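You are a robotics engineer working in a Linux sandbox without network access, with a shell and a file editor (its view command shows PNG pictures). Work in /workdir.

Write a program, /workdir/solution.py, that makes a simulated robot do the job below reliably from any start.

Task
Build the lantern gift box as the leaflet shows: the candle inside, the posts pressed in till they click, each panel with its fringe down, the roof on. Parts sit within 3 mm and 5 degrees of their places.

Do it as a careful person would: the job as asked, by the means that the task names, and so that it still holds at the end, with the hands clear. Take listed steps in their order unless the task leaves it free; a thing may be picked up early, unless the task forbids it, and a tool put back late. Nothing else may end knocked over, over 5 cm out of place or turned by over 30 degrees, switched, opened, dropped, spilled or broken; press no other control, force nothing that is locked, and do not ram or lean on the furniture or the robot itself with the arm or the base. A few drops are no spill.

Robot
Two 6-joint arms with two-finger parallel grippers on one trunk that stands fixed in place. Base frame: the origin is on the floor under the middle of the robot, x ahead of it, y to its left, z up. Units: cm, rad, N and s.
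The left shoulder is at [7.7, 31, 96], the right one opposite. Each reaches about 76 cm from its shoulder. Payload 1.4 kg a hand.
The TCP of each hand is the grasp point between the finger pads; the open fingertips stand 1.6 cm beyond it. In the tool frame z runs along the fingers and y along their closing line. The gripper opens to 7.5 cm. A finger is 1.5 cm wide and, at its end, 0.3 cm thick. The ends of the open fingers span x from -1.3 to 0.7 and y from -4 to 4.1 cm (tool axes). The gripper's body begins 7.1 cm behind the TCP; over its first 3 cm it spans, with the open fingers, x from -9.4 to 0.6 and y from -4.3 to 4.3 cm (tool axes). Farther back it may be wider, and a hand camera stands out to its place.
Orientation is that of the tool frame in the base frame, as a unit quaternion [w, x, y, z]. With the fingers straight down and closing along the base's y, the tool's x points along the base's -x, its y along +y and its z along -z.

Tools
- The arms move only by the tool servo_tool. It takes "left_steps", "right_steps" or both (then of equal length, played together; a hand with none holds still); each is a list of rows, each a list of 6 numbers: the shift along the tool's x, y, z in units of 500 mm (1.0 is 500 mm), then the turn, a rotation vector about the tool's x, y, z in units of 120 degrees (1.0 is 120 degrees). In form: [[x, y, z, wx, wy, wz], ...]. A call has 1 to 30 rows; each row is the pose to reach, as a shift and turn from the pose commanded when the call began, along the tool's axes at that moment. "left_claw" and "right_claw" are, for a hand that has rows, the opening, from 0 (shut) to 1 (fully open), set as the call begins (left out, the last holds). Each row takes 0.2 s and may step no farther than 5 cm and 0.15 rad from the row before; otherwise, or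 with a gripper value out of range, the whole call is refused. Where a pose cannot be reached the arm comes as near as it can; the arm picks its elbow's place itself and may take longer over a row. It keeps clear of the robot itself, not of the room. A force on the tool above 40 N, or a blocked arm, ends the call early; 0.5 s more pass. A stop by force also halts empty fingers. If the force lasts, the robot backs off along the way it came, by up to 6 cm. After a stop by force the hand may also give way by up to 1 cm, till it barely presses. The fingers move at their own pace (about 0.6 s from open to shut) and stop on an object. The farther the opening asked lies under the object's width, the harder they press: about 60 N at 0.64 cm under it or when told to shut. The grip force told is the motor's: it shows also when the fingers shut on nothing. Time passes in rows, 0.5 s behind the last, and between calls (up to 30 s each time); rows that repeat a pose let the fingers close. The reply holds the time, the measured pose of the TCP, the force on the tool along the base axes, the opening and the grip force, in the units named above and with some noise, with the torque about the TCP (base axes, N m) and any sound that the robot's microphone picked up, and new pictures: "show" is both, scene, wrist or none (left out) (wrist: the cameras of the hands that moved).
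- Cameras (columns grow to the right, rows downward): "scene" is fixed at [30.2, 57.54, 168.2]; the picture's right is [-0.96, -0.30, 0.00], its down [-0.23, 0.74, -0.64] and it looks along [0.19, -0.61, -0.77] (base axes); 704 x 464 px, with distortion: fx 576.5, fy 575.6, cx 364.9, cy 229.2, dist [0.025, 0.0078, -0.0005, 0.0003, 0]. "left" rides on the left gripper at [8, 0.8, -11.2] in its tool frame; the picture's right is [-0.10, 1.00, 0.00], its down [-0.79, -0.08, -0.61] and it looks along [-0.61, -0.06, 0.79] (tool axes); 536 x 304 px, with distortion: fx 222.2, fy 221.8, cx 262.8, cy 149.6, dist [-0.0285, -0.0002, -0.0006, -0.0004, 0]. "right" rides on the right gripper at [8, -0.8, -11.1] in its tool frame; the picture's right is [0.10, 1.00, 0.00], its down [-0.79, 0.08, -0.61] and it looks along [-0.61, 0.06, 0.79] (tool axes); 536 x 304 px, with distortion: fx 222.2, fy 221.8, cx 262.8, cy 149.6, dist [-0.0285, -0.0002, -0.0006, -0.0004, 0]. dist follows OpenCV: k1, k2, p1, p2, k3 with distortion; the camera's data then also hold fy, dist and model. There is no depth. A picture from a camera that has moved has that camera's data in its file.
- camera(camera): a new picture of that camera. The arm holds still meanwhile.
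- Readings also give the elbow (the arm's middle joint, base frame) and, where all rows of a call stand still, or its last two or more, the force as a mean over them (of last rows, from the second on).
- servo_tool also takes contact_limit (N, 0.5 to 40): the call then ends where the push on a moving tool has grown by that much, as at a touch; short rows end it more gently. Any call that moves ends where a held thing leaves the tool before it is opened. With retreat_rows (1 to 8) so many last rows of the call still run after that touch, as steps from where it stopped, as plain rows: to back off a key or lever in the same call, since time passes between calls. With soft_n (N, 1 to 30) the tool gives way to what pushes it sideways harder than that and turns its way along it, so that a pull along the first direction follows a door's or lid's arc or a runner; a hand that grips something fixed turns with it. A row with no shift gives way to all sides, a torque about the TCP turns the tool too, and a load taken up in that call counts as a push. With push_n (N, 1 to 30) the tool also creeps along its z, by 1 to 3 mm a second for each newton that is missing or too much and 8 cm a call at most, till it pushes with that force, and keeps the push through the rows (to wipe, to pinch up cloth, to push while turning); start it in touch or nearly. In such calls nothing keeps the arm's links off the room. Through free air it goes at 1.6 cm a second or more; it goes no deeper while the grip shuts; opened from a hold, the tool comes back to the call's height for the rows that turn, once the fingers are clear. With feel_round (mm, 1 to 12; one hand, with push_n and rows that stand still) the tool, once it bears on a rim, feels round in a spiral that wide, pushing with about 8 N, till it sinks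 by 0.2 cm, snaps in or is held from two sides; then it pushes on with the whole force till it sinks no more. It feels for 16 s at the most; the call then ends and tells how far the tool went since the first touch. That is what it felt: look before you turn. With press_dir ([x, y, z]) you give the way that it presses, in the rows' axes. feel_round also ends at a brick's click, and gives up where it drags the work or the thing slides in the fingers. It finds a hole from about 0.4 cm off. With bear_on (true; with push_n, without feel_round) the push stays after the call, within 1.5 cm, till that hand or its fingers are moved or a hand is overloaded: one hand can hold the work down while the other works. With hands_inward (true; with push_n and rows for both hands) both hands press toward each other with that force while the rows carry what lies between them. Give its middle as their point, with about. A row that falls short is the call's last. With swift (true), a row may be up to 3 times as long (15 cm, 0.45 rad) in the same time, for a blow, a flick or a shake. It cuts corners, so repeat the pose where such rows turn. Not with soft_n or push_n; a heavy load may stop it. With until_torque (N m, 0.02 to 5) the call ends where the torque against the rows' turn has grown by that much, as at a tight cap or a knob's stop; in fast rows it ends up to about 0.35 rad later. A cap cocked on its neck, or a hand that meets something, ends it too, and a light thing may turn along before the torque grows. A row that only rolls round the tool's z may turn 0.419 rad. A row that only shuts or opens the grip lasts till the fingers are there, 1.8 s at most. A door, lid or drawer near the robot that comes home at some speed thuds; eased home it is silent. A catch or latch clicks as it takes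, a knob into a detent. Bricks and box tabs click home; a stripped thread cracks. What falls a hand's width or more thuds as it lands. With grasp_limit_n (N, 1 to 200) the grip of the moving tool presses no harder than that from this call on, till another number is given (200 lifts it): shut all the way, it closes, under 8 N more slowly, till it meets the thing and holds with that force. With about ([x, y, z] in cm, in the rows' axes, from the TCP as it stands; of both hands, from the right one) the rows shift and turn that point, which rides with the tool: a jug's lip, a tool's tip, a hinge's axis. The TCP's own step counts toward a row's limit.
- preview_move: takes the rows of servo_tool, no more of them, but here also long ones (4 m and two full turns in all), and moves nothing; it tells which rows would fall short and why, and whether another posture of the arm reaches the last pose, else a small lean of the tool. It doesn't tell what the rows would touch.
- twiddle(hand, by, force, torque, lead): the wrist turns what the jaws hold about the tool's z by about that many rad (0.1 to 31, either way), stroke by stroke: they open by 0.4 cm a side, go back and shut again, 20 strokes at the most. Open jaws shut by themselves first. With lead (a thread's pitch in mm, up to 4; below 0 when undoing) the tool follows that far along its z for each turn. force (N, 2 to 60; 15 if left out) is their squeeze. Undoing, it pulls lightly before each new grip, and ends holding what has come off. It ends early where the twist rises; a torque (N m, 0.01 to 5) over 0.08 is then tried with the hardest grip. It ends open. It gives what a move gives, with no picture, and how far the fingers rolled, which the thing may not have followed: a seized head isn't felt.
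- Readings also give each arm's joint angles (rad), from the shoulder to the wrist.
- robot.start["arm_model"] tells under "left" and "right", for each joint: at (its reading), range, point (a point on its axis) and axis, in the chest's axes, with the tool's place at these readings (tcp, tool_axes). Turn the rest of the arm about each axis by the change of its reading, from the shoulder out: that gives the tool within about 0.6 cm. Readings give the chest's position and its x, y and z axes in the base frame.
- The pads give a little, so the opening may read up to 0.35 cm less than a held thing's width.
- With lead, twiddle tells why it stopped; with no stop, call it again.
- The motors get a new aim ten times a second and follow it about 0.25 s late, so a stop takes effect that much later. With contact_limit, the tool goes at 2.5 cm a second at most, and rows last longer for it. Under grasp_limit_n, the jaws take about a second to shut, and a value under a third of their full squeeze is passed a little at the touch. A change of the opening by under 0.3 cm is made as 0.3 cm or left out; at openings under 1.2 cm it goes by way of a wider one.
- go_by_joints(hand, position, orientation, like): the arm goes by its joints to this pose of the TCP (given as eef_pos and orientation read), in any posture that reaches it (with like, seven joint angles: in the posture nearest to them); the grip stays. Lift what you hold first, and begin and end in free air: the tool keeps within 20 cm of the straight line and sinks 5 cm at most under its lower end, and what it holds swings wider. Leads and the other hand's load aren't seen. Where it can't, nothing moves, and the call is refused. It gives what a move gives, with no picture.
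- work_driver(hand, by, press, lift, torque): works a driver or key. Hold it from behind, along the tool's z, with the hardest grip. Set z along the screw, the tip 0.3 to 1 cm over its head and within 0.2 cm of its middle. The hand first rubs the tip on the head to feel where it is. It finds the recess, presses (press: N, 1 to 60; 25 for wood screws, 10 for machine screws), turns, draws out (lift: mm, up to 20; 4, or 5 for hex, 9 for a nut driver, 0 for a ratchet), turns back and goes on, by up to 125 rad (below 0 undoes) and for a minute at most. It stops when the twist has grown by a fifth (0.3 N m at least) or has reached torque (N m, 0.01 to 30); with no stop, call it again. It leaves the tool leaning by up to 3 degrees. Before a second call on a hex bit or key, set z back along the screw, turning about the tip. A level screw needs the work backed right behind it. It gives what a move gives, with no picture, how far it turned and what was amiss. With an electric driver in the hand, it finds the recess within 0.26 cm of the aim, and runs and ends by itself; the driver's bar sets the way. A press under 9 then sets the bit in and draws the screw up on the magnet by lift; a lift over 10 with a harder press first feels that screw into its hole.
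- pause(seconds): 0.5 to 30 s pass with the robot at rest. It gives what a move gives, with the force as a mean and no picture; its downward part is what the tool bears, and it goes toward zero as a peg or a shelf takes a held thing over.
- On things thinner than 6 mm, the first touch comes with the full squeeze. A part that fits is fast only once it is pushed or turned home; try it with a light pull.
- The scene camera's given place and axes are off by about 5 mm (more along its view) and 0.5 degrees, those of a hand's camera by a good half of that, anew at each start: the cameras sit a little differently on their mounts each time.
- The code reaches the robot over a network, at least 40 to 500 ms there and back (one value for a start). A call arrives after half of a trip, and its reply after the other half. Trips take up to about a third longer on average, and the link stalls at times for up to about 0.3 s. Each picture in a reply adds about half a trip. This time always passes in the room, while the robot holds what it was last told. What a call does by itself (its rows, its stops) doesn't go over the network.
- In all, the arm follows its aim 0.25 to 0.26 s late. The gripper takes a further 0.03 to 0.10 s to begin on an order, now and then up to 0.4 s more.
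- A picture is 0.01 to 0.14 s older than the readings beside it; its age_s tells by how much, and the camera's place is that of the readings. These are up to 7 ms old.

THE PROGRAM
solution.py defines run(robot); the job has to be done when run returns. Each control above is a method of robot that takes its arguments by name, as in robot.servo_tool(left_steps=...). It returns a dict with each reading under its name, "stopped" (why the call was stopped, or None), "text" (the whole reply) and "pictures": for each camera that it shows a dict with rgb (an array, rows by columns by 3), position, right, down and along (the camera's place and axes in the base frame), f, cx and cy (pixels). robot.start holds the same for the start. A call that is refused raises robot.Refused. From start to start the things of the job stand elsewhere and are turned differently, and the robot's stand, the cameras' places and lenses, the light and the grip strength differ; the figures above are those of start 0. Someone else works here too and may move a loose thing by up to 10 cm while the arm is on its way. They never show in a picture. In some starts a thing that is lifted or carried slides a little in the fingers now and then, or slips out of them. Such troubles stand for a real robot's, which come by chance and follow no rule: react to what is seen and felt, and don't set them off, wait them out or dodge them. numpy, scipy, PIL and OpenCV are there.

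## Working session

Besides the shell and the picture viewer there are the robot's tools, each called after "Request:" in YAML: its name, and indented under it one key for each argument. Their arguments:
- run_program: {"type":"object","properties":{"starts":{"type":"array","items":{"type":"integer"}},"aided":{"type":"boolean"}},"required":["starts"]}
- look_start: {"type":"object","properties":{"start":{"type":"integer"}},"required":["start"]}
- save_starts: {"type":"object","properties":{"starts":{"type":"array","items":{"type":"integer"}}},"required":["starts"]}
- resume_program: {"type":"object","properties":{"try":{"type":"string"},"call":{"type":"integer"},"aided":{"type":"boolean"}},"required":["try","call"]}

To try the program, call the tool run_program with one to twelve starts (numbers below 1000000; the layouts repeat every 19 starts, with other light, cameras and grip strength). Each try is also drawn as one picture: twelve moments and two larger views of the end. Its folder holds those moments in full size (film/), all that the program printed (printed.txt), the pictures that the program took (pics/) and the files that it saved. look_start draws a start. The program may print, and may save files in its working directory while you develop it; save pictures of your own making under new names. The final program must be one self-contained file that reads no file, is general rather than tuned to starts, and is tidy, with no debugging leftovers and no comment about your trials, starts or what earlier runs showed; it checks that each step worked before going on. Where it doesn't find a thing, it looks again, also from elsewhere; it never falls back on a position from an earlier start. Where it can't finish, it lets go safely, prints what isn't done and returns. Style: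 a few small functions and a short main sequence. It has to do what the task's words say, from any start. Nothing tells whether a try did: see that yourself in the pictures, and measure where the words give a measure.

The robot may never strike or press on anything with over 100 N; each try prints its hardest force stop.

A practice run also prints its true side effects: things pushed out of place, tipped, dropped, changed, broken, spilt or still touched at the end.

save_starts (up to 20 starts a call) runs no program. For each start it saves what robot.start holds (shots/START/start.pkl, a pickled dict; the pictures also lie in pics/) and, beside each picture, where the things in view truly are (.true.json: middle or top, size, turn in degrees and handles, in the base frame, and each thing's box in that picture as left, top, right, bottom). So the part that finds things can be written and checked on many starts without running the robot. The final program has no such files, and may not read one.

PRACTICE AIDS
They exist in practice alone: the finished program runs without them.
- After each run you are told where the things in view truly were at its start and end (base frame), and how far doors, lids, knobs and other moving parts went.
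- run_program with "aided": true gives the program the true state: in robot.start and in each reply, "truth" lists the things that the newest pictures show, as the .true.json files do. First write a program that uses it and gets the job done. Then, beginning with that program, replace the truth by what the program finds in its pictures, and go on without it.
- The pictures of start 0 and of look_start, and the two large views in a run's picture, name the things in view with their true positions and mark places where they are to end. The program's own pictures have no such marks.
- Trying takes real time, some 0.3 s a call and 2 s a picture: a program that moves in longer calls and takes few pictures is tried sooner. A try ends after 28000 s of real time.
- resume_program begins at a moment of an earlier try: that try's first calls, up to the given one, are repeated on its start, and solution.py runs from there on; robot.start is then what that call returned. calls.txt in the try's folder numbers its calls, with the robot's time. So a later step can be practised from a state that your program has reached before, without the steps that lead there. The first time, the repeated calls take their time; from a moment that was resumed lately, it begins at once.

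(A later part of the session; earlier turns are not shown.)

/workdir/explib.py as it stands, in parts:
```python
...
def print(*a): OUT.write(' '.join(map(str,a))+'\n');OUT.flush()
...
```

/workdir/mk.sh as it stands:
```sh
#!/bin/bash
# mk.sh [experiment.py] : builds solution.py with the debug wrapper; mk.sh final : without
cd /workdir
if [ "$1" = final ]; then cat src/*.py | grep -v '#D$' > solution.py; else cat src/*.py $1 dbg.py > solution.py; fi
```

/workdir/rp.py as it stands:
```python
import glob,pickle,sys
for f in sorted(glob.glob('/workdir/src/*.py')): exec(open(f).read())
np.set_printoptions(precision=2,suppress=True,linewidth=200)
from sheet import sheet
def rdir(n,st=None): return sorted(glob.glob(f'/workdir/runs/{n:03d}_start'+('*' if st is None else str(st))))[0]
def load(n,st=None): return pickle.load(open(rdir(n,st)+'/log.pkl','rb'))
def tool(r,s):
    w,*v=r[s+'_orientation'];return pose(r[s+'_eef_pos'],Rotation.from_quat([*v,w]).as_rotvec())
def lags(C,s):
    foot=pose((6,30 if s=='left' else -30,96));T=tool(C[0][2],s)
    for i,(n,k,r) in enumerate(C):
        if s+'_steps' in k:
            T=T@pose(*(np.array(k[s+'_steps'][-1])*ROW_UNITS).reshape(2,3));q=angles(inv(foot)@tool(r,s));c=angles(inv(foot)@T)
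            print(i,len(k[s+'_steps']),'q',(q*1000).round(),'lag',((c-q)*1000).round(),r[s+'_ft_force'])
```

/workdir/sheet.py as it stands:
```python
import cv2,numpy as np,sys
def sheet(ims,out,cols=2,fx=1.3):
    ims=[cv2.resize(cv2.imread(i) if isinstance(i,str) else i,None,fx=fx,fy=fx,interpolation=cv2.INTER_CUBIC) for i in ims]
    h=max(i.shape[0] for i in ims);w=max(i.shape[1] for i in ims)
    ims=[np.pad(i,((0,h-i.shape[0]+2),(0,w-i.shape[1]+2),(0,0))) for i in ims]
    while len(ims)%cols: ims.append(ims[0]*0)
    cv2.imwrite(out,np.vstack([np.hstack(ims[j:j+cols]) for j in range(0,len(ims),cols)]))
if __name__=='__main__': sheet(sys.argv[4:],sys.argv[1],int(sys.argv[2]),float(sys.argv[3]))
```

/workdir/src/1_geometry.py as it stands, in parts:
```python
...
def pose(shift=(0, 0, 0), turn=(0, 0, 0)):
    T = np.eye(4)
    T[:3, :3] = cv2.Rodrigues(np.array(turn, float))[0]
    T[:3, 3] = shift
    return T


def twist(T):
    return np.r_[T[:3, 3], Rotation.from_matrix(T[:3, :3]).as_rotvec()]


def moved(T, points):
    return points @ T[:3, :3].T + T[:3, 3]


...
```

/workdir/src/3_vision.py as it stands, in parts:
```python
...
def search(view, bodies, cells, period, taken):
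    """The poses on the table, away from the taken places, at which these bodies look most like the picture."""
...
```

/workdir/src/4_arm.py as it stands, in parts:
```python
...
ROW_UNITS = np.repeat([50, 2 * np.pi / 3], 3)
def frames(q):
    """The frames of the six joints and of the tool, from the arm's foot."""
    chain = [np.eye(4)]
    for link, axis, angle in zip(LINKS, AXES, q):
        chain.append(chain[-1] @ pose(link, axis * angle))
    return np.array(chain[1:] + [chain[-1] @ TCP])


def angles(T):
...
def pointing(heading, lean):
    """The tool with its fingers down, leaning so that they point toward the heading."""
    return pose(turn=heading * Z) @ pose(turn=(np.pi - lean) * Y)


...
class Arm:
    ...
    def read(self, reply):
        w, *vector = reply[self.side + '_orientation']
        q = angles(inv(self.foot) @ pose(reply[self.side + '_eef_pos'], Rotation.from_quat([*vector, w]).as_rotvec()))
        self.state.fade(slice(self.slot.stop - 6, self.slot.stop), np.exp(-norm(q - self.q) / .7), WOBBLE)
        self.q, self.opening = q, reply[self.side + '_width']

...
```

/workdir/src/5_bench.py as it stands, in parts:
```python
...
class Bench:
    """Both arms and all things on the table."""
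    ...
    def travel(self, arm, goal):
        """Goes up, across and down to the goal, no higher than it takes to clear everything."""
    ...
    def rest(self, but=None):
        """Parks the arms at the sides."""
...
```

Request:
run_program:
  starts: [20,38,31,47]
  aided: true

```text
start 20: the program ran to its end; ended at 672 s after 321 calls; force stops 0; side effects: none; picture: runs/016_start20/film.png
truly, at the start (base frame, cm): lantern base middle [47.3, 4.0, 75.2], turned -139.0 degrees; battery candle middle [33.2, 13.7, 76.8], turned 5.0 degrees; lantern panel middle [49.0, 25.6, 79.6], turned -111.0 degrees; lantern panel middle [52.4, 24.3, 79.6], turned -111.0 degrees; lantern panel middle [55.9, 22.9, 79.6], turned -111.0 degrees; lantern panel middle [59.3, 21.6, 79.6], turned -111.0 degrees; lantern roof middle [48.3, -41.7, 77.5], turned -37.0 degrees; lantern post middle [48.2, -15.8, 80.5], turned -113.0 degrees; lantern post middle [53.4, -18.0, 80.5], turned -113.0 degrees; lantern post middle [46.1, -21.0, 80.5], turned -113.0 degrees; lantern post middle [51.2, -23.2, 80.5], turned -113.0 degrees; post stand middle [49.7, -19.5, 75.1], turned -113.0 degrees; yellow gift soap middle [39.0, 71.5, 75.6], turned 0.0 degrees; panel rack middle [54.2, 23.6, 75.2], turned -111.0 degrees
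truly, at the end (base frame, cm): lantern base middle [33.4, -1.6, 75.2], turned -180.0 degrees; battery candle middle [33.4, -1.6, 78.5], turned -24.0 degrees; lantern panel middle [38.0, -1.6, 81.2], turned 90.0 degrees; lantern panel middle [33.3, 3.0, 81.2], turned -180.0 degrees; lantern panel middle [28.8, -1.6, 81.2], turned 90.0 degrees; lantern panel middle [33.4, -6.2, 81.2], turned -180.0 degrees; lantern roof middle [33.4, -1.7, 89.1], turned 0.0 degrees; lantern post middle [28.8, 3.0, 80.7], turned -90.0 degrees; lantern post middle [38.0, 3.0, 80.7], turned -89.0 degrees; lantern post middle [28.8, -6.2, 80.7], turned 1.0 degrees; lantern post middle [38.0, -6.2, 80.7], turned -90.0 degrees; yellow gift soap middle [39.0, 71.5, 75.6], turned 0.0 degrees; red gift tray right inner wall middle [37.0, 81.7, 74.1], turned to 0.0 degrees (shut 90.0, open 0.0); red gift tray right front ear middle [27.4, 87.0, 74.1], turned to 0.0 degrees (shut 90.0, open 0.0); red gift tray right wall top middle [37.0, 84.5, 74.1], turned to 0.0 degrees (shut 90.0, open 0.0)
truly, parts that move: red gift tray right inner wall turns from 90 (shut) to 0 (open) degrees: 0 at the start, 0 to 0 on the way, 0 at the end; red gift tray right front ear turns from 90 (shut) to 0 (open) degrees: 0 at the start, 0 to 0 on the way, 0 at the end; red gift tray right wall top turns from 90 (shut) to 0 (open) degrees: 0 at the start, 0 to 0 on the way, 0 at the end

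start 38: the program ran to its end; ended at 654 s after 305 calls; force stops 0; side effects: none; picture: runs/016_start38/film.png
truly, at the start (base frame, cm): lantern base middle [44.3, 1.0, 75.2], turned -176.0 degrees; battery candle middle [67.0, 26.8, 76.8], turned -160.0 degrees; lantern panel middle [46.0, 23.7, 79.6], turned -121.0 degrees; lantern panel middle [49.2, 21.8, 79.6], turned -121.0 degrees; lantern panel middle [52.3, 19.8, 79.6], turned -121.0 degrees; lantern panel middle [55.5, 17.9, 79.6], turned -121.0 degrees; lantern roof middle [55.3, -38.9, 77.5], turned 16.0 degrees; lantern post middle [48.0, -12.9, 80.5], turned -98.0 degrees; lantern post middle [53.5, -13.7, 80.5], turned -98.0 degrees; lantern post middle [47.2, -18.5, 80.5], turned -98.0 degrees; lantern post middle [52.7, -19.3, 80.5], turned -98.0 degrees; panel rack middle [50.8, 20.8, 75.2], turned -121.0 degrees; yellow gift soap middle [49.0, 71.5, 75.6], turned 0.0 degrees
truly, at the end (base frame, cm): lantern base middle [33.2, 2.5, 75.2], turned -89.0 degrees; battery candle middle [33.2, 2.5, 78.5], turned 173.0 degrees; lantern panel middle [28.6, 2.4, 81.2], turned 91.0 degrees; lantern panel middle [33.3, -2.2, 81.2], turned -179.0 degrees; lantern panel middle [37.8, 2.5, 81.2], turned 91.0 degrees; lantern panel middle [33.1, 7.1, 81.2], turned -179.0 degrees; lantern roof middle [33.3, 2.5, 89.1], turned 91.0 degrees; lantern post middle [37.8, 7.1, 80.7], turned -90.0 degrees; lantern post middle [28.7, -2.2, 80.7], turned 1.0 degrees; lantern post middle [28.6, 7.0, 80.7], turned -90.0 degrees; lantern post middle [37.9, -2.1, 80.7], turned -89.0 degrees

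start 31: the program ran to its end; ended at 1212 s after 594 calls; force stops 0; side effects: ln post1 is still touched; picture: runs/016_start31/film.png
truly, at the start (base frame, cm): lantern base middle [46.7, -5.0, 75.2], turned -5.0 degrees; battery candle middle [61.0, 18.4, 76.8], turned 91.0 degrees; lantern panel middle [40.5, 14.5, 79.6], turned -77.0 degrees; lantern panel middle [44.1, 15.3, 79.6], turned -77.0 degrees; lantern panel middle [47.7, 16.1, 79.6], turned -77.0 degrees; lantern panel middle [51.3, 17.0, 79.6], turned -77.0 degrees; lantern roof middle [65.5, -4.8, 77.5], turned 5.0 degrees; lantern post middle [54.2, -18.2, 80.5], turned -117.0 degrees; lantern post middle [59.1, -20.7, 80.5], turned -117.0 degrees; lantern post middle [51.6, -23.1, 80.5], turned -117.0 degrees; lantern post middle [56.6, -25.7, 80.5], turned -117.0 degrees; yellow gift soap middle [44.0, 66.5, 75.6], turned 0.0 degrees; post stand middle [55.4, -21.9, 75.1], turned -117.0 degrees; panel rack middle [45.9, 15.7, 75.2], turned -77.0 degrees; red gift tray right inner wall middle [42.0, 76.7, 74.1], turned to 0.0 degrees (shut 90.0, open 0.0); red gift tray right front ear middle [32.4, 82.0, 74.1], turned to 0.0 degrees (shut 90.0, open 0.0)
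truly, at the end (base frame, cm): lantern base middle [33.3, -3.1, 75.2], turned 0.0 degrees; battery candle middle [33.4, -3.1, 78.5], turned 62.0 degrees; lantern panel middle [40.5, 14.5, 79.6], turned -77.0 degrees; lantern panel middle [44.1, 15.3, 79.6], turned -77.0 degrees; lantern panel middle [47.7, 16.1, 79.6], turned -77.0 degrees; lantern panel middle [51.3, 17.0, 79.6], turned -77.0 degrees; lantern roof middle [65.5, -4.8, 77.5], turned 5.0 degrees; lantern post middle [28.7, 1.5, 80.7], turned -1.0 degrees; lantern post middle [18.6, -54.2, 100.2], turned -144.0 degrees; lantern post middle [37.9, 1.5, 80.7], turned -90.0 degrees; lantern post middle [37.8, -7.7, 80.7], turned -90.0 degrees
truly, parts that move: red gift tray right inner wall turns from 90 (shut) to 0 (open) degrees: 0 at the start, 0 to 0 on the way, 0 at the end; red gift tray right front ear turns from 90 (shut) to 0 (open) degrees: 0 at the start, 0 to 0 on the way, 0 at the end; red gift tray right wall top turns from 90 (shut) to 0 (open) degrees: 0 at the start, 0 to 0 on the way, 0 at the end; red gift tray right outer wall turns from 90 (shut) to 0 (open) degrees: 0 at the start, 0 to 0 on the way, 0 at the end
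Stopped: the post does not go in. Not done: roof, post, panel, panel, panel, panel.

start 47: the program ran to its end; ended at 110 s after 54 calls; force stops 0; side effects: none; picture: runs/016_start47/film.png
truly, at the start (base frame, cm): lantern base middle [63.8, 5.4, 75.2], turned -92.0 degrees; battery candle middle [52.0, -4.0, 76.8], turned 85.0 degrees; lantern panel middle [38.8, 17.8, 79.6], turned -102.0 degrees; lantern panel middle [42.5, 17.0, 79.6], turned -102.0 degrees; lantern panel middle [46.1, 16.2, 79.6], turned -102.0 degrees; lantern panel middle [49.7, 15.5, 79.6], turned -102.0 degrees; lantern roof middle [57.1, -39.7, 77.5], turned 73.0 degrees; lantern post middle [49.8, -16.4, 80.5], turned -104.0 degrees; lantern post middle [55.3, -17.8, 80.5], turned -104.0 degrees; lantern post middle [48.4, -21.8, 80.5], turned -104.0 degrees; lantern post middle [53.9, -23.2, 80.5], turned -104.0 degrees; yellow gift soap middle [44.0, 66.5, 75.6], turned 0.0 degrees; panel rack middle [44.3, 16.6, 75.2], turned -102.0 degrees; red gift tray right inner wall middle [42.0, 76.7, 74.1], turned to 0.0 degrees (shut 90.0, open 0.0); red gift tray right front ear middle [32.4, 82.0, 74.1], turned to 0.0 degrees (shut 90.0, open 0.0); red gift tray right wall top middle [42.0, 79.5, 74.1], turned to 0.0 degrees (shut 90.0, open 0.0)
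truly, at the end (base frame, cm): lantern base middle [63.8, 5.4, 75.2], turned -92.0 degrees; battery candle middle [52.0, -4.0, 76.8], turned 85.0 degrees; lantern panel middle [38.8, 17.8, 79.6], turned -102.0 degrees; lantern panel middle [42.5, 17.0, 79.6], turned -102.0 degrees; lantern panel middle [46.1, 16.2, 79.6], turned -102.0 degrees; lantern panel middle [49.7, 15.5, 79.6], turned -102.0 degrees; lantern roof middle [57.1, -39.7, 77.5], turned 73.0 degrees; lantern post middle [49.8, -16.4, 80.5], turned -104.0 degrees; lantern post middle [55.3, -17.8, 80.5], turned -104.0 degrees; lantern post middle [48.4, -21.8, 80.5], turned -104.0 degrees; lantern post middle [53.9, -23.2, 80.5], turned -104.0 degrees
truly, parts that move: red gift tray right inner wall turns from 90 (shut) to 0 (open) degrees: 0 at the start, 0 to 0 on the way, 0 at the end; red gift tray right front ear turns from 90 (shut) to 0 (open) degrees: 0 at the start, 0 to 0 on the way, 0 at the end; red gift tray right wall top turns from 90 (shut) to 0 (open) degrees: 0 at the start, 0 to 0 on the way, 0 at the end; red gift tray right outer wall turns from 90 (shut) to 0 (open) degrees: 0 at the start, 0 to 0 on the way, 0 at the end
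Stopped: the base is not between the fingers. Not done: roof, candle, post, post, post, post, panel, panel, panel, panel.
```

```bash
cd /workdir; cat > brief.sh <<'E'
#!/bin/bash
# brief.sh run : one line per part
for d in /workdir/runs/*${1}_start${2:-*}; do echo "== $(basename $d)"; awk '/^PLAN/{if(l)print l; l=$2" "$3" "$4" "substr($5,1,1)" l"$8":"} /hover/{l=l" H"} /felt/{l=l"f"} /press/{l=l"p"} /left at/{l=l" ok "$NF} /TROUBLE|SHIFT.*[1-9]|Error|^calls|held thing|passed its/{if(l)print l; l=""; print substr($0,1,130)} END{print l}' $d/out.txt | paste -sd'|' ; done
E
chmod +x brief.sh; ./brief.sh 016; cat runs/016_start47/out.txt | tail -42 | cut -c1-150
```

```text
== 016_start20
16 t43 base l l10:|TROUBLE the base has moved|24 t65 base l l30:|42 t96 candle l l10: H H ok 0.87|69 t145 post r l15: Hf ok 0.95|95 t207 post r l15: Hf ok 0.95|116 t250 post r l15: Hf ok 0.99|136 t291 post r l15: Hp ok 0.98|SHIFT rack [-4  0  0]|173 t364 panel l l10: H ok 0.91|196 t409 panel l l15: H ok 0.97|220 t460 panel l l35: H H ok 0.94|259 t539 panel l l15: H ok 0.91|283 t589 roof r l10: H ok 0.89|calls 322 clock None cpu 45.90|
== 016_start31
16 t39 base r l10:|34 t69 candle l l30: H ok 0.89|60 t122 post r l15: Hf ok 0.99|83 t175 post r l20: Hfpp ok 0.96|109 t222 post r l20: Hf ok 0.97|135 t269 post r l30: Hfpppp Hfpppp Hpppp Hf H Hpppp Hpppp Hpppp Hf Hf|TROUBLE the post does not go in| H H H Hpppp H H Hf H Hf Hf|TROUBLE the post does not go in| H H Hf Hf Hf Hf Hf Hf Hf Hf|TROUBLE the post does not go in|calls 595 clock None cpu 83.41|
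== 016_start38
16 t40 base r l10:|33 t71 candle l l45:|52 t117 candle l l10: H ok 0.75|73 t152 post r l15: Hf ok 0.96|99 t212 post r l15: Hf Hf ok 0.99|131 t286 post r l15: Hf Hf ok 0.97|165 t367 post r l20: Hf ok 0.97|188 t411 panel l l10: H ok 0.82|213 t467 panel l l10: H ok 0.94|234 t509 panel l l10: H ok 0.94|257 t556 panel l l25: H ok 1.00|279 t599 roof r l20: H ok 0.85|calls 306 clock None cpu 43.47|
== 016_start47
16 t40 base l l50:|TROUBLE the base is not between the fingers|29 t69 base l l50:|TROUBLE the base is not between the fingers|40 t85 base l l50:|TROUBLE the base is not between the fingers|calls 55 clock None cpu 9.97|
  look 3 s ba0.95 st0.99 ra0.91 ro0.96 ca0.90
  look 5 l ba0.91 st0.99 ra0.97 ro0.92 ca0.97
  look 7 l ba0.83 st1.00 ra0.98 ro0.97 ca0.93
  look 9 l ba0.94 st0.99 ra0.96 ro0.98 ca0.82
  look 12 r ba0.62 st0.99 ra0.84 ro0.88 ca0.89
  look 14 r ba0.85 st0.97 ra0.87 ca0.89
  look 16 r ba0.89 st0.97 ra0.97 ro0.86 ca0.90
PLAN 16 t40 base left 0.76 lean 50 [63.22  5.28] [34.5  1.5]
  look 21 l ba0.90
  settle 22 x1 0.17
  look 23 l ba0.94
  look 25 l ba0.78
TROUBLE the base is not between the fingers
  look 29 l ba0.96
PLAN 29 t69 base left 0.78 lean 50 [63.22  5.25] [34.5  1.5]
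  look 32 l ba0.93
  settle 33 x1 0.07
  look 34 l ba0.91
  look 36 l ba0.79
TROUBLE the base is not between the fingers
  look 40 l ba0.96
PLAN 40 t85 base left 0.78 lean 50 [63.22  5.24] [34.5  1.5]
  look 43 l ba0.94
  settle 44 x1 0.13
  look 45 l ba0.94
  look 47 l ba0.79
TROUBLE the base is not between the fingers
  look 51 l ba0.96
  look 54 s ba0.93 st0.99 ra0.92 ro0.98 ca0.88
calls 55 clock None cpu 9.97
```

```bash
cd /workdir && grep -v "^  look\|^  settle\|trials" runs/016_start31/out.txt | cut -c1-150 | awk '/^PLAN/{n++} n>=6' | head -70
```

```text
PLAN 135 t269 post right 0.33 lean 30 [ 59.37 -20.13] [30.07 -6.36]
  took post 1.73 [-0.02  0.08  0.16  0.02 -0.23  0.18]
  hover [ 0.    0.06  1.97 -0.28  0.13 -0.03] aim [0. 0.] drift [0. 0.]
  down [ 0.04 -0.01  1.25  0.21  0.11  0.67]
   ! 154 None {'the right tool went since the first touch': [-0.11, -0.06, -1.15]}
  felt [ 0.11  0.14  0.09 -0.73 -0.47  0.32] False
  press 12 [ 0.11  0.14  0.09 -0.73 -0.47  0.32] False
  press 20 [ 0.11  0.13  0.09 -0.84 -0.47  0.32] False
  press 28 [ 0.12  0.13  0.09 -0.84 -0.47  0.32] False
  press 36 [ 0.12  0.13  0.09 -0.84 -0.47  0.32] False
  end [ 0.07 -0.01  0.09 -0.76 -0.36  0.16]
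  hover [-0.08  0.1   2.05  0.13  0.14  0.06] aim [0. 0.] drift [ 0.02 -0.01]
  down [-0.04 -0.08  1.26  0.03  0.07  0.18]
   ! 167 None {'the right tool went since the first touch': [-0.1, 0.01, -1.16]}
  felt [ 0.13  0.13  0.14 -0.67 -0.63  0.22] False
  press 12 [ 0.13  0.13  0.14 -0.67 -0.63  0.22] False
  press 20 [ 0.13  0.13  0.14 -0.67 -0.63  0.22] False
  press 28 [ 0.13  0.13  0.14 -0.67 -0.63  0.22] False
  press 36 [ 0.13  0.13  0.14 -0.67 -0.63  0.22] False
  end [ 0.06  0.    0.11 -0.59 -0.49 -0.1 ]
  hover [-0.02  0.03  2.12 -0.16  0.25  0.27] aim [-0.06  0.05] drift [ 0.   -0.05]
  down [ 0.01  0.1   0.75 -0.01 -0.27  0.02]
  press 12 [ 0.07  0.12  0.15 -0.13 -0.45  0.17] False
  press 20 [ 0.04  0.09  0.16 -0.02 -0.48  0.06] False
  press 28 [ 0.04  0.09  0.16 -0.02 -0.48  0.06] False
  press 36 [ 0.04  0.09  0.16 -0.02 -0.48  0.06] False
  end [ 0.06 -0.01  0.12 -0.05 -0.45 -0.12]
  hover [ 0.04 -0.09  1.95  0.16  0.46  0.38] aim [ 0.01 -0.11] drift [ 0.04 -0.03]
  down [ 0.06 -0.19  1.4   0.18  0.06  0.59]
   ! 192 None {'the right tool went since the first touch': [-0.19, 0.21, -0.03]}
  felt [ 0.33 -0.07  1.34 -3.16  1.15 -0.32] False
  end [ 0.13 -0.36  1.39 -3.52  1.39 -0.37]
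  hover [-0.23  0.4   1.58  0.76  0.64  0.2 ] aim [0.08 0.1 ] drift [ 0.07 -0.08]
  down [-0.21  0.38  1.35  0.65  0.7   0.42]
  end [-0.25  0.35  1.38  0.98  0.78  0.31]
  hover [-0.1   0.03  1.65  0.67  0.32  0.13] aim [-0.15 -0.03] drift [-0.08  0.07]
  down [-0.02  0.05  0.47  0.57  0.08  0.06]
   ! 231 stopped in row 1 (right hand): the force on the tool changed by as much as was asked; the commanded pose now lies on the row's line, as far a
  press 12 [0.02 0.18 0.1  0.54 0.31 0.46] False
  press 20 [-0.    0.14  0.1   0.54  0.17  0.38] False
  press 28 [-0.    0.14  0.1   0.54  0.17  0.38] False
  press 36 [-0.    0.14  0.1   0.54  0.17  0.38] False
  end [0.01 0.   0.09 0.56 0.15 0.12]
  hover [-0.04  0.05  1.28  0.72  0.73 -0.22] aim [ 0.14 -0.09] drift [-0.01  0.12]
  down [0.02 0.03 0.26 0.74 0.39 0.21]
  press 12 [0.08 0.02 0.11 0.63 0.31 0.34] False
  press 20 [0.08 0.02 0.11 0.63 0.31 0.34] False
  press 28 [0.08 0.02 0.11 0.63 0.31 0.34] False
  press 36 [0.08 0.01 0.11 0.63 0.31 0.34] False
  end [ 0.04 -0.03  0.1   0.74  0.37  0.13]
  hover [0.06 0.08 1.82 0.38 0.34 0.28] aim [-0.05  0.18] drift [-0.08  0.19]
  down [-0.01  0.07  0.63  0.17  0.09  0.22]
  press 12 [ 0.03  0.03  0.14 -0.08 -0.02  0.24] False
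  press 20 [ 0.03  0.03  0.14 -0.08 -0.02  0.24] False
  press 28 [ 0.03  0.03  0.14 -0.08 -0.02  0.24] False
  press 36 [ 0.03  0.03  0.14 -0.08 -0.02  0.24] False
  end [ 0.07 -0.03  0.1   0.07 -0.02  0.19]
  hover [-0.06 -0.38  1.89 -0.06  0.21  0.14] aim [-0.09 -0.18] drift [-0.06  0.12]
  down [-0.2  -0.24  1.36  0.16  0.32  0.1 ]
   ! 289 None {'the right tool went since the first touch': [-0.22, 0.27, -0.02]}
  felt [ 0.9   0.74  4.    0.64  0.29 -0.17] False
  end [0.89 0.76 4.   0.6  0.23 0.03]
  hover [ 0.36 -0.01  2.02  0.31  0.17 -0.03] aim [0.2  0.07] drift [-0.13  0.08]
  down [ 0.43 -0.    1.39  0.18 -0.02  0.13]
   ! 298 None {'the right tool went since the first touch': [-0.09, -0.18, -0.03]}
  felt [ 0.52 -0.1   1.39 -3.59 -2.52 -0.5 ] False
  end [ 0.42 -0.27  1.38 -3.58 -2.38 -0.85]
TROUBLE the post does not go in
  hover [-0.93  0.75  1.39  1.78  2.   -0.2 ] aim [0. 0.] drift [0. 0.]
  down [-0.91  0.62  1.29  1.29  2.19  0.45]
```

```bash
cd /workdir && cat > tx.py <<'E'
# tx.py run start n... : prints calls
exec(open('rp.py').read())
C=load(int(sys.argv[1]),sys.argv[2])[0]
for n in map(int,sys.argv[3:]):
    name,k,r=C[n];s='left' if any(a.startswith('left') for a in k) else 'right'
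    print(n,name,{a:(len(b) if a.endswith('steps') else b) for a,b in k.items()},'\n   ',' ; '.join(l for l in r['text'].split('\n') if not l.startswith(('left' if s=='right' else 'right','chest','truth')) and 'elbow' not in l and 'orient' not in l)[:700])
E
python3 tx.py 16 31 153 154 155 158 192 289;  grep -A12 "^PLAN 109" runs/016_start31/out.txt | grep -v look | head -0; grep "^   !" runs/016_start20/out.txt | cut -c1-220
```

```text
153 servo_tool {'right_steps': 4} 
    clock: 303.0 ; right_eef_pos: [29.71, -6.77, 82.64] ; right_ft_force: [-1.4, 0.5, 5.9] ; right_wrist_torque: [-0.08, 0.08, -0.06] ; right_width: 1.73 ; right_grip_force: 55.4 ; right_joint angles: [0.867, 0.227, 0.0, 2.243, 0.325, 1.932, 0.756] ; right joints allow a turn about the tool's z of: [1.222, -2.967]
154 servo_tool {'right_steps': 3, 'push_n': 10, 'feel_round': 12, 'press_dir': [0.4969290709322163, 0.002541648995133219, 0.8677874385371281]} 
    clock: 316.0 ; right_eef_pos: [29.47, -6.73, 81.45] ; right_ft_force: [-0.4, -1.0, 5.1] ; right_mean force: [-1.45, -0.71, 6.9] ; right_wrist_torque: [-0.1, 0.09, -0.02] ; right_width: 1.73 ; right_grip_force: 54.6 ; right_joint angles: [0.878, 0.244, 0.0, 2.283, 0.255, 1.944, 0.77] ; right hand out of reach, approached as far as the arm can: row 3 (row 3: the arm would meet the robot's body; short by 0.0 cm and 0.0 rad) ; right joints allow a turn about the tool's z of: [1.222, -2.618] ; the right tool went since the first touch: [-0.11, -0.06, -1.15]
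155 servo_tool {'right_steps': 6} 
    clock: 316.8 ; right_eef_pos: [29.47, -6.73, 81.45] ; right_ft_force: [-0.9, -0.8, 6.1] ; right_wrist_torque: [-0.07, 0.1, 0.02] ; right_width: 1.73 ; right_grip_force: 54.9 ; right_joint angles: [0.878, 0.244, 0.0, 2.283, 0.255, 1.944, 0.77] ; right hand out of reach, approached as far as the arm can: row 1 (row 1: the arm would meet the robot's body; short by 2.3 cm and 0.07 rad) ; right joints allow a turn about the tool's z of: [1.222, -2.618]
158 servo_tool {'right_steps': 10} 
    clock: 319.2 ; right_eef_pos: [29.47, -6.72, 81.45] ; right_ft_force: [0.3, -0.8, 4.8] ; right_wrist_torque: [-0.07, 0.1, 0.03] ; right_width: 1.73 ; right_grip_force: 54.6 ; right_joint angles: [0.878, 0.244, 0.0, 2.283, 0.255, 1.944, 0.77] ; right hand out of reach, approached as far as the arm can: row 1 (row 1: the arm would meet the robot's body; short by 3.5 cm and 0.122 rad) ; right joints allow a turn about the tool's z of: [1.222, -2.618]
192 servo_tool {'right_steps': 3, 'push_n': 10, 'feel_round': 12, 'press_dir': [0.5035725724738159, -0.0002120559760846372, 0.8639529033948357]} 
    clock: 392.2 ; right_eef_pos: [29.06, -6.56, 82.66] ; right_ft_force: [-2.3, -3.3, 11.7] ; right_mean force: [-2.99, -1.51, 9.44] ; right_wrist_torque: [-0.13, -0.01, -0.07] ; right_width: 1.73 ; right_grip_force: 54.8 ; right_joint angles: [0.925, 0.215, 0.0, 2.272, 0.307, 2.019, 0.819] ; right hand out of reach, approached as far as the arm can: row 3 (row 3: the arm would meet the robot's body; short by 0.0 cm and 0.0 rad) ; right joints allow a turn about the tool's z of: [1.222, -2.094] ; the right tool went since the first touch: [-0.19, 0.21, -0.03]
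289 servo_tool {'right_steps': 3, 'push_n': 10, 'feel_round': 12, 'press_dir': [0.5117846443072638, 0.004349023915773356, 0.8591027667527716]} 
    clock: 558.8 ; right_eef_pos: [28.26, -7.27, 82.64] ; right_ft_force: [-1.8, -2.9, 9.5] ; right_mean force: [-2.5, -1.58, 9.53] ; right_wrist_torque: [-0.16, -0.03, -0.03] ; right_width: 1.73 ; right_grip_force: 54.9 ; right_joint angles: [0.941, 0.195, 0.0, 2.292, 0.333, 2.039, 0.843] ; right joints allow a turn about the tool's z of: [1.047, -1.92] ; the right tool went since the first touch: [-0.22, 0.27, -0.02]
   ! 91 stopped in row 3 (right hand): it sank and bears again, or is held from two sides; the commanded pose is now the measured one {'the right tool went since the first touch': [-0.09, 0.05, -1.27], 'heard': 'snap', '
   ! 112 stopped in row 3 (right hand): it sank and bears again, or is held from two sides; the commanded pose is now the measured one {'the right tool went since the first touch': [-0.02, 0.08, -1.24], 'heard': 'snap', 
   ! 132 stopped in row 3 (right hand): it sank and bears again, or is held from two sides; the commanded pose is now the measured one {'the right tool went since the first touch': [-0.17, -0.02, -1.25], 'heard': 'snap',
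   ! 153 None {'heard': 'snap'}
```

```bash
cd /workdir && cat > e.py <<'E'
def run(robot):
    import re
    b=Bench(robot);L,R=b.arms;b.rest();out=[]
    for a,s in((R,-1),(L,1)):
        b.travel(a,pose((34,10*s,90))@pointing(0,.3))
        back=inv(a.foot@frames(a.command)[6])
        for y,z,h,th in product((0,7,20,33) if s<0 else (0,),(78,82,88,95),(0,.8,1.57),(10,30,50)):
            xs=np.arange(38,16,-.75);Ts=[pose((x,y*s,z))@pointing(-h*s,np.radians(th)) for x in xs]
            try: t=robot.preview_move(**{a.side+'_steps':[(twist(back@T)/ROW_UNITS).tolist() for T in Ts]})['text']
            except robot.Refused as e: t='REF '+str(e)
            out.append((a.side,y*s,z,-h*s,th,Ts,t))
    pickle.dump(out,open('probe.pkl','wb'))
E
./mk.sh e.py
```

```text
(no output)
```

Request:
run_program:
  starts: [0]
  aided: true

```text
start 0: the program ran to its end; ended at 108 s after 185 calls; force stops 0; side effects: none; picture: runs/017_start0/film.png
truly, at the start (base frame, cm): lantern base middle [44.3, 1.0, 75.2], turned -176.0 degrees; battery candle middle [67.0, 26.8, 76.8], turned -160.0 degrees; lantern panel middle [46.0, 23.7, 79.6], turned -121.0 degrees; lantern panel middle [49.2, 21.8, 79.6], turned -121.0 degrees; lantern panel middle [52.3, 19.8, 79.6], turned -121.0 degrees; lantern panel middle [55.5, 17.9, 79.6], turned -121.0 degrees; lantern roof middle [55.3, -38.9, 77.5], turned 16.0 degrees; lantern post middle [48.0, -12.9, 80.5], turned -98.0 degrees; lantern post middle [53.5, -13.7, 80.5], turned -98.0 degrees; lantern post middle [47.2, -18.5, 80.5], turned -98.0 degrees; lantern post middle [52.7, -19.3, 80.5], turned -98.0 degrees; panel rack middle [50.8, 20.8, 75.2], turned -121.0 degrees; yellow gift soap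 middle [49.0, 71.5, 75.6], turned 0.0 degrees
truly, at the end (base frame, cm): lantern base middle [44.3, 1.0, 75.2], turned -176.0 degrees; battery candle middle [67.0, 26.8, 76.8], turned -160.0 degrees; lantern panel middle [46.0, 23.7, 79.6], turned -121.0 degrees; lantern panel middle [49.2, 21.8, 79.6], turned -121.0 degrees; lantern panel middle [52.3, 19.8, 79.6], turned -121.0 degrees; lantern panel middle [55.5, 17.9, 79.6], turned -121.0 degrees; lantern roof middle [55.3, -38.9, 77.5], turned 16.0 degrees; lantern post middle [48.0, -12.9, 80.5], turned -98.0 degrees; lantern post middle [53.5, -13.7, 80.5], turned -98.0 degrees; lantern post middle [47.2, -18.5, 80.5], turned -98.0 degrees; lantern post middle [52.7, -19.3, 80.5], turned -98.0 degrees; panel rack middle [50.8, 20.8, 75.2], turned -121.0 degrees; post stand middle [50.3, -16.1, 75.1], turned -98.0 degrees
```

```bash
cd /workdir && cat > t9.py <<'E'
exec(open('rp.py').read())
import re
out=pickle.load(open('runs/017_start0/probe.pkl','rb'))
for o in out[1:3]+out[30:31]: print(o[:5],o[6][:700].replace('\n',' ; '),'\n')
E
python3 t9.py
```

```text
('right', 0, 78, 0, 30) right hand would fall short: row 11, 12, 13, 14, 15, 16, 17, 18, 19, 20, 21, 22, 23, 24, 25, 26, 27, 28, 29, 30 (row 11: the arm would meet the robot's body; short by 0.9 cm and 0.0 rad; no clear posture reaches the last pose from here) 

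('right', 0, 78, 0, 50) right hand would fall short: row 9, 10, 11, 12, 13, 14, 15, 16, 17, 18, 19, 20, 21, 22, 23, 24, 25, 26, 27, 28, 29, 30 (row 9: the arm would meet the robot's body; short by 0.4 cm and 0.0 rad; no clear posture reaches the last pose from here) 

('right', 0, 95, 0.8, 10) every row is in reach 
```

```bash
cd /workdir && cat > t9.py <<'E'
exec(open('rp.py').read())
import re
out=pickle.load(open('runs/017_start0/probe.pkl','rb'));o=[]
for side,y,z,h,th,Ts,t in out:
    m=re.search(r'\(row (\d+): ([^;]*); short by ([\d.]+) cm',t)
    if m and 'body' in m[2]:
        T=Ts[int(m[1])-1];cam=moved(T,np.array([8,0,-11.2]));q=angles(inv(pose((6,30 if side=='left' else -30,96)))@T)
        o.append(f'{side[0]} y{y:3d} z{z} h{h:4.1f} l{th} x{T[0,3]:.1f} sh{m[3]} cam {cam.round()} body {moved(T,np.array([-4.4,0,-12])).round()}')
    elif m: o.append(None)
print('\n'.join(x for x in o if x)); print(set(re.search(r'\(row (\d+): ([^;]*);',x[6])[2] for x in out if 'short' in x[6]))
E
python3 t9.py
```

```text
r y  0 z78 h 0.0 l10 x17.8 sh0.8 cam [ 8.  0. 88.] body [20.  0. 91.]
r y  0 z78 h 0.0 l30 x30.5 sh0.9 cam [18.  0. 84.] body [28.  0. 91.]
r y  0 z78 h 0.0 l50 x32.0 sh0.4 cam [18.  0. 79.] body [26.  0. 89.]
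r y  0 z78 h 0.8 l10 x21.5 sh0.7 cam [15. -7. 88.] body [23.  2. 91.]
r y  0 z78 h 0.8 l30 x26.0 sh0.9 cam [17. -9. 84.] body [24. -2. 91.]
r y  0 z78 h 0.8 l50 x26.8 sh1.0 cam [ 17. -10.  79.] body [22. -5. 89.]
r y  0 z78 h 1.6 l10 x22.2 sh0.6 cam [ 22. -10.  88.] body [22.  2. 91.]
r y  0 z78 h 1.6 l30 x22.2 sh0.6 cam [ 22. -13.  84.] body [22. -2. 91.]
r y  0 z78 h 1.6 l50 x22.2 sh0.6 cam [ 22. -14.  79.] body [22. -6. 89.]
r y  0 z82 h 0.0 l10 x17.0 sh0.8 cam [ 7.  0. 92.] body [19.  0. 95.]
r y  0 z82 h 0.0 l30 x18.5 sh0.9 cam [ 6.  0. 88.] body [16.  0. 95.]
r y  0 z82 h 0.0 l50 x32.0 sh0.4 cam [18.  0. 83.] body [26.  0. 93.]
r y  0 z82 h 0.8 l10 x20.8 sh0.7 cam [14. -7. 92.] body [22.  2. 95.]
r y  0 z82 h 0.8 l30 x22.2 sh0.4 cam [14. -9. 88.] body [21. -2. 95.]
r y  0 z82 h 0.8 l50 x26.8 sh1.1 cam [ 17. -10.  83.] body [22. -5. 93.]
r y  0 z82 h 1.6 l10 x21.5 sh0.6 cam [ 21. -10.  92.] body [22.  2. 95.]
r y  0 z82 h 1.6 l30 x21.5 sh0.9 cam [ 21. -13.  88.] body [21. -2. 95.]
r y  0 z82 h 1.6 l50 x22.2 sh0.6 cam [ 22. -14.  83.] body [22. -6. 93.]
r y -7 z78 h 0.0 l10 x17.8 sh0.7 cam [ 8. -7. 88.] body [20. -7. 91.]
r y -7 z78 h 0.0 l30 x30.5 sh1.0 cam [18. -7. 84.] body [28. -7. 91.]
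r y -7 z78 h 0.0 l50 x32.0 sh0.4 cam [18. -7. 79.] body [26. -7. 89.]
r y -7 z78 h 0.8 l10 x21.5 sh0.7 cam [ 15. -14.  88.] body [23. -5. 91.]
r y -7 z78 h 0.8 l30 x26.0 sh0.9 cam [ 17. -16.  84.] body [24. -9. 91.]
r y -7 z78 h 0.8 l50 x26.8 sh1.0 cam [ 17. -17.  79.] body [ 22. -12.  89.]
r y -7 z78 h 1.6 l10 x22.2 sh0.6 cam [ 22. -17.  88.] body [22. -5. 91.]
r y -7 z78 h 1.6 l30 x22.2 sh0.6 cam [ 22. -20.  84.] body [22. -9. 91.]
r y -7 z78 h 1.6 l50 x22.2 sh0.6 cam [ 22. -21.  79.] body [ 22. -13.  89.]
r y -7 z82 h 0.0 l10 x17.0 sh0.8 cam [ 7. -7. 92.] body [19. -7. 95.]
r y -7 z82 h 0.0 l30 x18.5 sh0.9 cam [ 6. -7. 88.] body [16. -7. 95.]
r y -7 z82 h 0.0 l50 x32.0 sh0.4 cam [18. -7. 83.] body [26. -7. 93.]
r y -7 z82 h 0.8 l10 x20.8 sh0.7 cam [ 14. -14.  92.] body [22. -5. 95.]
r y -7 z82 h 0.8 l30 x22.2 sh0.4 cam [ 14. -16.  88.] body [21. -9. 95.]
r y -7 z82 h 0.8 l50 x26.8 sh1.1 cam [ 17. -17.  83.] body [ 22. -12.  93.]
r y -7 z82 h 1.6 l10 x21.5 sh0.6 cam [ 21. -17.  92.] body [22. -5. 95.]
r y -7 z82 h 1.6 l30 x21.5 sh0.9 cam [ 21. -20.  88.] body [21. -9. 95.]
r y -7 z82 h 1.6 l50 x22.2 sh0.6 cam [ 22. -21.  83.] body [ 22. -13.  93.]
r y-20 z78 h 0.0 l10 x20.0 sh1.0 cam [ 10. -20.  88.] body [ 22. -20.  91.]
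r y-20 z78 h 0.0 l30 x30.5 sh0.9 cam [ 18. -20.  84.] body [ 28. -20.  91.]
r y-20 z78 h 0.0 l50 x32.0 sh0.4 cam [ 18. -20.  79.] body [ 26. -20.  89.]
r y-20 z78 h 0.8 l10 x21.5 sh0.7 cam [ 15. -27.  88.] body [ 23. -18.  91.]
r y-20 z78 h 0.8 l30 x26.0 sh0.9 cam [ 17. -29.  84.] body [ 24. -22.  91.]
r y-20 z78 h 1.6 l10 x22.2 sh0.6 cam [ 22. -30.  88.] body [ 22. -18.  91.]
r y-20 z78 h 1.6 l30 x22.2 sh0.6 cam [ 22. -33.  84.] body [ 22. -22.  91.]
r y-20 z78 h 1.6 l50 x22.2 sh0.6 cam [ 22. -34.  79.] body [ 22. -26.  89.]
r y-20 z82 h 0.0 l10 x17.0 sh0.8 cam [  7. -20.  92.] body [ 19. -20.  95.]
r y-20 z82 h 0.0 l30 x23.8 sh0.8 cam [ 11. -20.  88.] body [ 22. -20.  95.]
r y-20 z82 h 0.0 l50 x32.0 sh0.4 cam [ 18. -20.  83.] body [ 26. -20.  93.]
r y-20 z82 h 0.8 l10 x20.8 sh0.7 cam [ 14. -27.  92.] body [ 22. -18.  95.]
r y-20 z82 h 0.8 l30 x22.2 sh0.4 cam [ 14. -29.  88.] body [ 21. -22.  95.]
r y-20 z82 h 0.8 l50 x26.8 sh1.1 cam [ 17. -30.  83.] body [ 22. -25.  93.]
r y-20 z82 h 1.6 l10 x21.5 sh0.6 cam [ 21. -30.  92.] body [ 22. -18.  95.]
r y-20 z82 h 1.6 l30 x21.5 sh0.9 cam [ 21. -33.  88.] body [ 21. -22.  95.]
r y-20 z82 h 1.6 l50 x22.2 sh0.6 cam [ 22. -34.  83.] body [ 22. -26.  93.]
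r y-20 z88 h 0.0 l50 x24.5 sh0.7 cam [ 11. -20.  89.] body [ 18. -20.  99.]
r y-20 z88 h 0.8 l10 x20.0 sh0.4 cam [ 13. -27.  98.] body [ 22. -18. 101.]
r y-20 z88 h 0.8 l30 x22.2 sh0.5 cam [ 14. -29.  94.] body [ 21. -22. 101.]
r y-20 z88 h 0.8 l50 x20.8 sh0.8 cam [ 11. -30.  89.] body [ 16. -25.  99.]
r y-20 z95 h 0.8 l30 x20.0 sh0.6 cam [ 11. -29. 101.] body [ 18. -22. 108.]
r y-20 z95 h 0.8 l50 x23.0 sh0.7 cam [ 13. -30.  96.] body [ 19. -25. 106.]
r y-33 z78 h 0.0 l10 x21.5 sh1.0 cam [ 12. -33.  88.] body [ 24. -33.  91.]
r y-33 z78 h 0.0 l30 x30.5 sh0.9 cam [ 18. -33.  84.] body [ 28. -33.  91.]
r y-33 z78 h 0.0 l50 x32.0 sh0.3 cam [ 18. -33.  79.] body [ 26. -33.  89.]
r y-33 z78 h 0.8 l10 x21.5 sh0.7 cam [ 15. -40.  88.] body [ 23. -31.  91.]
r y-33 z78 h 0.8 l30 x26.0 sh0.6 cam [ 17. -42.  84.] body [ 24. -35.  91.]
r y-33 z78 h 0.8 l50 x26.0 sh0.8 cam [ 16. -43.  79.] body [ 22. -38.  89.]
r y-33 z78 h 1.6 l10 x22.2 sh0.6 cam [ 22. -43.  88.] body [ 22. -31.  91.]
r y-33 z78 h 1.6 l30 x22.2 sh0.6 cam [ 22. -46.  84.] body [ 22. -35.  91.]
r y-33 z82 h 0.0 l10 x22.2 sh0.5 cam [ 12. -33.  92.] body [ 24. -33.  95.]
r y-33 z82 h 0.0 l30 x24.5 sh0.9 cam [ 12. -33.  88.] body [ 22. -33.  95.]
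r y-33 z82 h 0.0 l50 x32.0 sh0.5 cam [ 18. -33.  83.] body [ 26. -33.  93.]
r y-33 z82 h 0.8 l10 x20.8 sh0.7 cam [ 14. -40.  92.] body [ 22. -31.  95.]
r y-33 z82 h 0.8 l30 x22.2 sh0.4 cam [ 14. -42.  88.] body [ 21. -35.  95.]
r y-33 z82 h 0.8 l50 x26.0 sh0.8 cam [ 16. -43.  83.] body [ 22. -38.  93.]
r y-33 z82 h 1.6 l10 x21.5 sh0.6 cam [ 21. -43.  92.] body [ 22. -31.  95.]
r y-33 z82 h 1.6 l30 x21.5 sh0.8 cam [ 21. -46.  88.] body [ 21. -35.  95.]
r y-33 z88 h 0.0 l10 x23.0 sh0.4 cam [ 13. -33.  98.] body [ 25. -33. 101.]
r y-33 z88 h 0.0 l30 x26.0 sh0.7 cam [ 13. -33.  94.] body [ 24. -33. 101.]
r y-33 z88 h 0.0 l50 x25.2 sh1.1 cam [ 12. -33.  89.] body [ 19. -33.  99.]
r y-33 z88 h 0.8 l10 x17.8 sh0.6 cam [ 11. -40.  98.] body [ 19. -31. 101.]
r y-33 z88 h 0.8 l30 x18.5 sh0.7 cam [ 10. -42.  94.] body [ 17. -35. 101.]
r y-33 z88 h 1.6 l10 x18.5 sh0.9 cam [ 18. -43.  98.] body [ 19. -31. 101.]
r y-33 z95 h 0.0 l30 x23.8 sh0.3 cam [ 11. -33. 101.] body [ 22. -33. 108.]
r y-33 z95 h 0.0 l50 x27.5 sh0.9 cam [ 14. -33.  96.] body [ 21. -33. 106.]
r y-33 z95 h 0.8 l10 x16.2 sh0.8 cam [  9. -40. 105.] body [ 18. -31. 108.]
r y-33 z95 h 0.8 l30 x17.0 sh0.8 cam [  8. -42. 101.] body [ 15. -35. 108.]
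r y-33 z95 h 0.8 l50 x18.5 sh0.6 cam [  9. -43.  96.] body [ 14. -38. 106.]
r y-33 z95 h 1.6 l10 x17.0 sh0.5 cam [ 17. -43. 105.] body [ 17. -31. 108.]
l y  0 z78 h 0.0 l10 x17.8 sh0.7 cam [ 8.  0. 88.] body [20.  0. 91.]
l y  0 z78 h 0.0 l30 x30.5 sh0.9 cam [18.  0. 84.] body [28.  0. 91.]
l y  0 z78 h 0.0 l50 x32.0 sh0.4 cam [18.  0. 79.] body [26.  0. 89.]
l y  0 z78 h-0.8 l10 x21.5 sh0.6 cam [15.  7. 88.] body [23. -2. 91.]
l y  0 z78 h-0.8 l30 x26.0 sh0.9 cam [17.  9. 84.] body [24.  2. 91.]
l y  0 z78 h-0.8 l50 x26.8 sh1.0 cam [17. 10. 79.] body [22.  5. 89.]
l y  0 z78 h-1.6 l10 x22.2 sh0.5 cam [22. 10. 88.] body [22. -2. 91.]
l y  0 z78 h-1.6 l30 x22.2 sh0.5 cam [22. 13. 84.] body [22.  2. 91.]
l y  0 z78 h-1.6 l50 x22.2 sh0.5 cam [22. 14. 79.] body [22.  6. 89.]
l y  0 z82 h 0.0 l10 x17.0 sh0.8 cam [ 7.  0. 92.] body [19.  0. 95.]
l y  0 z82 h 0.0 l30 x18.5 sh0.9 cam [ 6.  0. 88.] body [16.  0. 95.]
l y  0 z82 h 0.0 l50 x32.0 sh0.4 cam [18.  0. 83.] body [26.  0. 93.]
l y  0 z82 h-0.8 l10 x20.8 sh0.7 cam [14.  7. 92.] body [22. -2. 95.]
l y  0 z82 h-0.8 l30 x22.2 sh0.4 cam [14.  9. 88.] body [21.  2. 95.]
l y  0 z82 h-0.8 l50 x26.8 sh1.0 cam [17. 10. 83.] body [22.  5. 93.]
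l y  0 z82 h-1.6 l10 x21.5 sh0.6 cam [21. 10. 92.] body [22. -2. 95.]
l y  0 z82 h-1.6 l30 x21.5 sh0.8 cam [21. 13. 88.] body [21.  2. 95.]
l y  0 z82 h-1.6 l50 x22.2 sh0.5 cam [22. 14. 83.] body [22.  6. 93.]
{'joint 4, 6 at its end (1 is at the shoulder)', 'joint 3 at its end (1 is at the shoulder)', "the arm would meet the robot's body", 'joint 6 at its end (1 is at the shoulder)', "the arm can't take that pose from this posture"}
```

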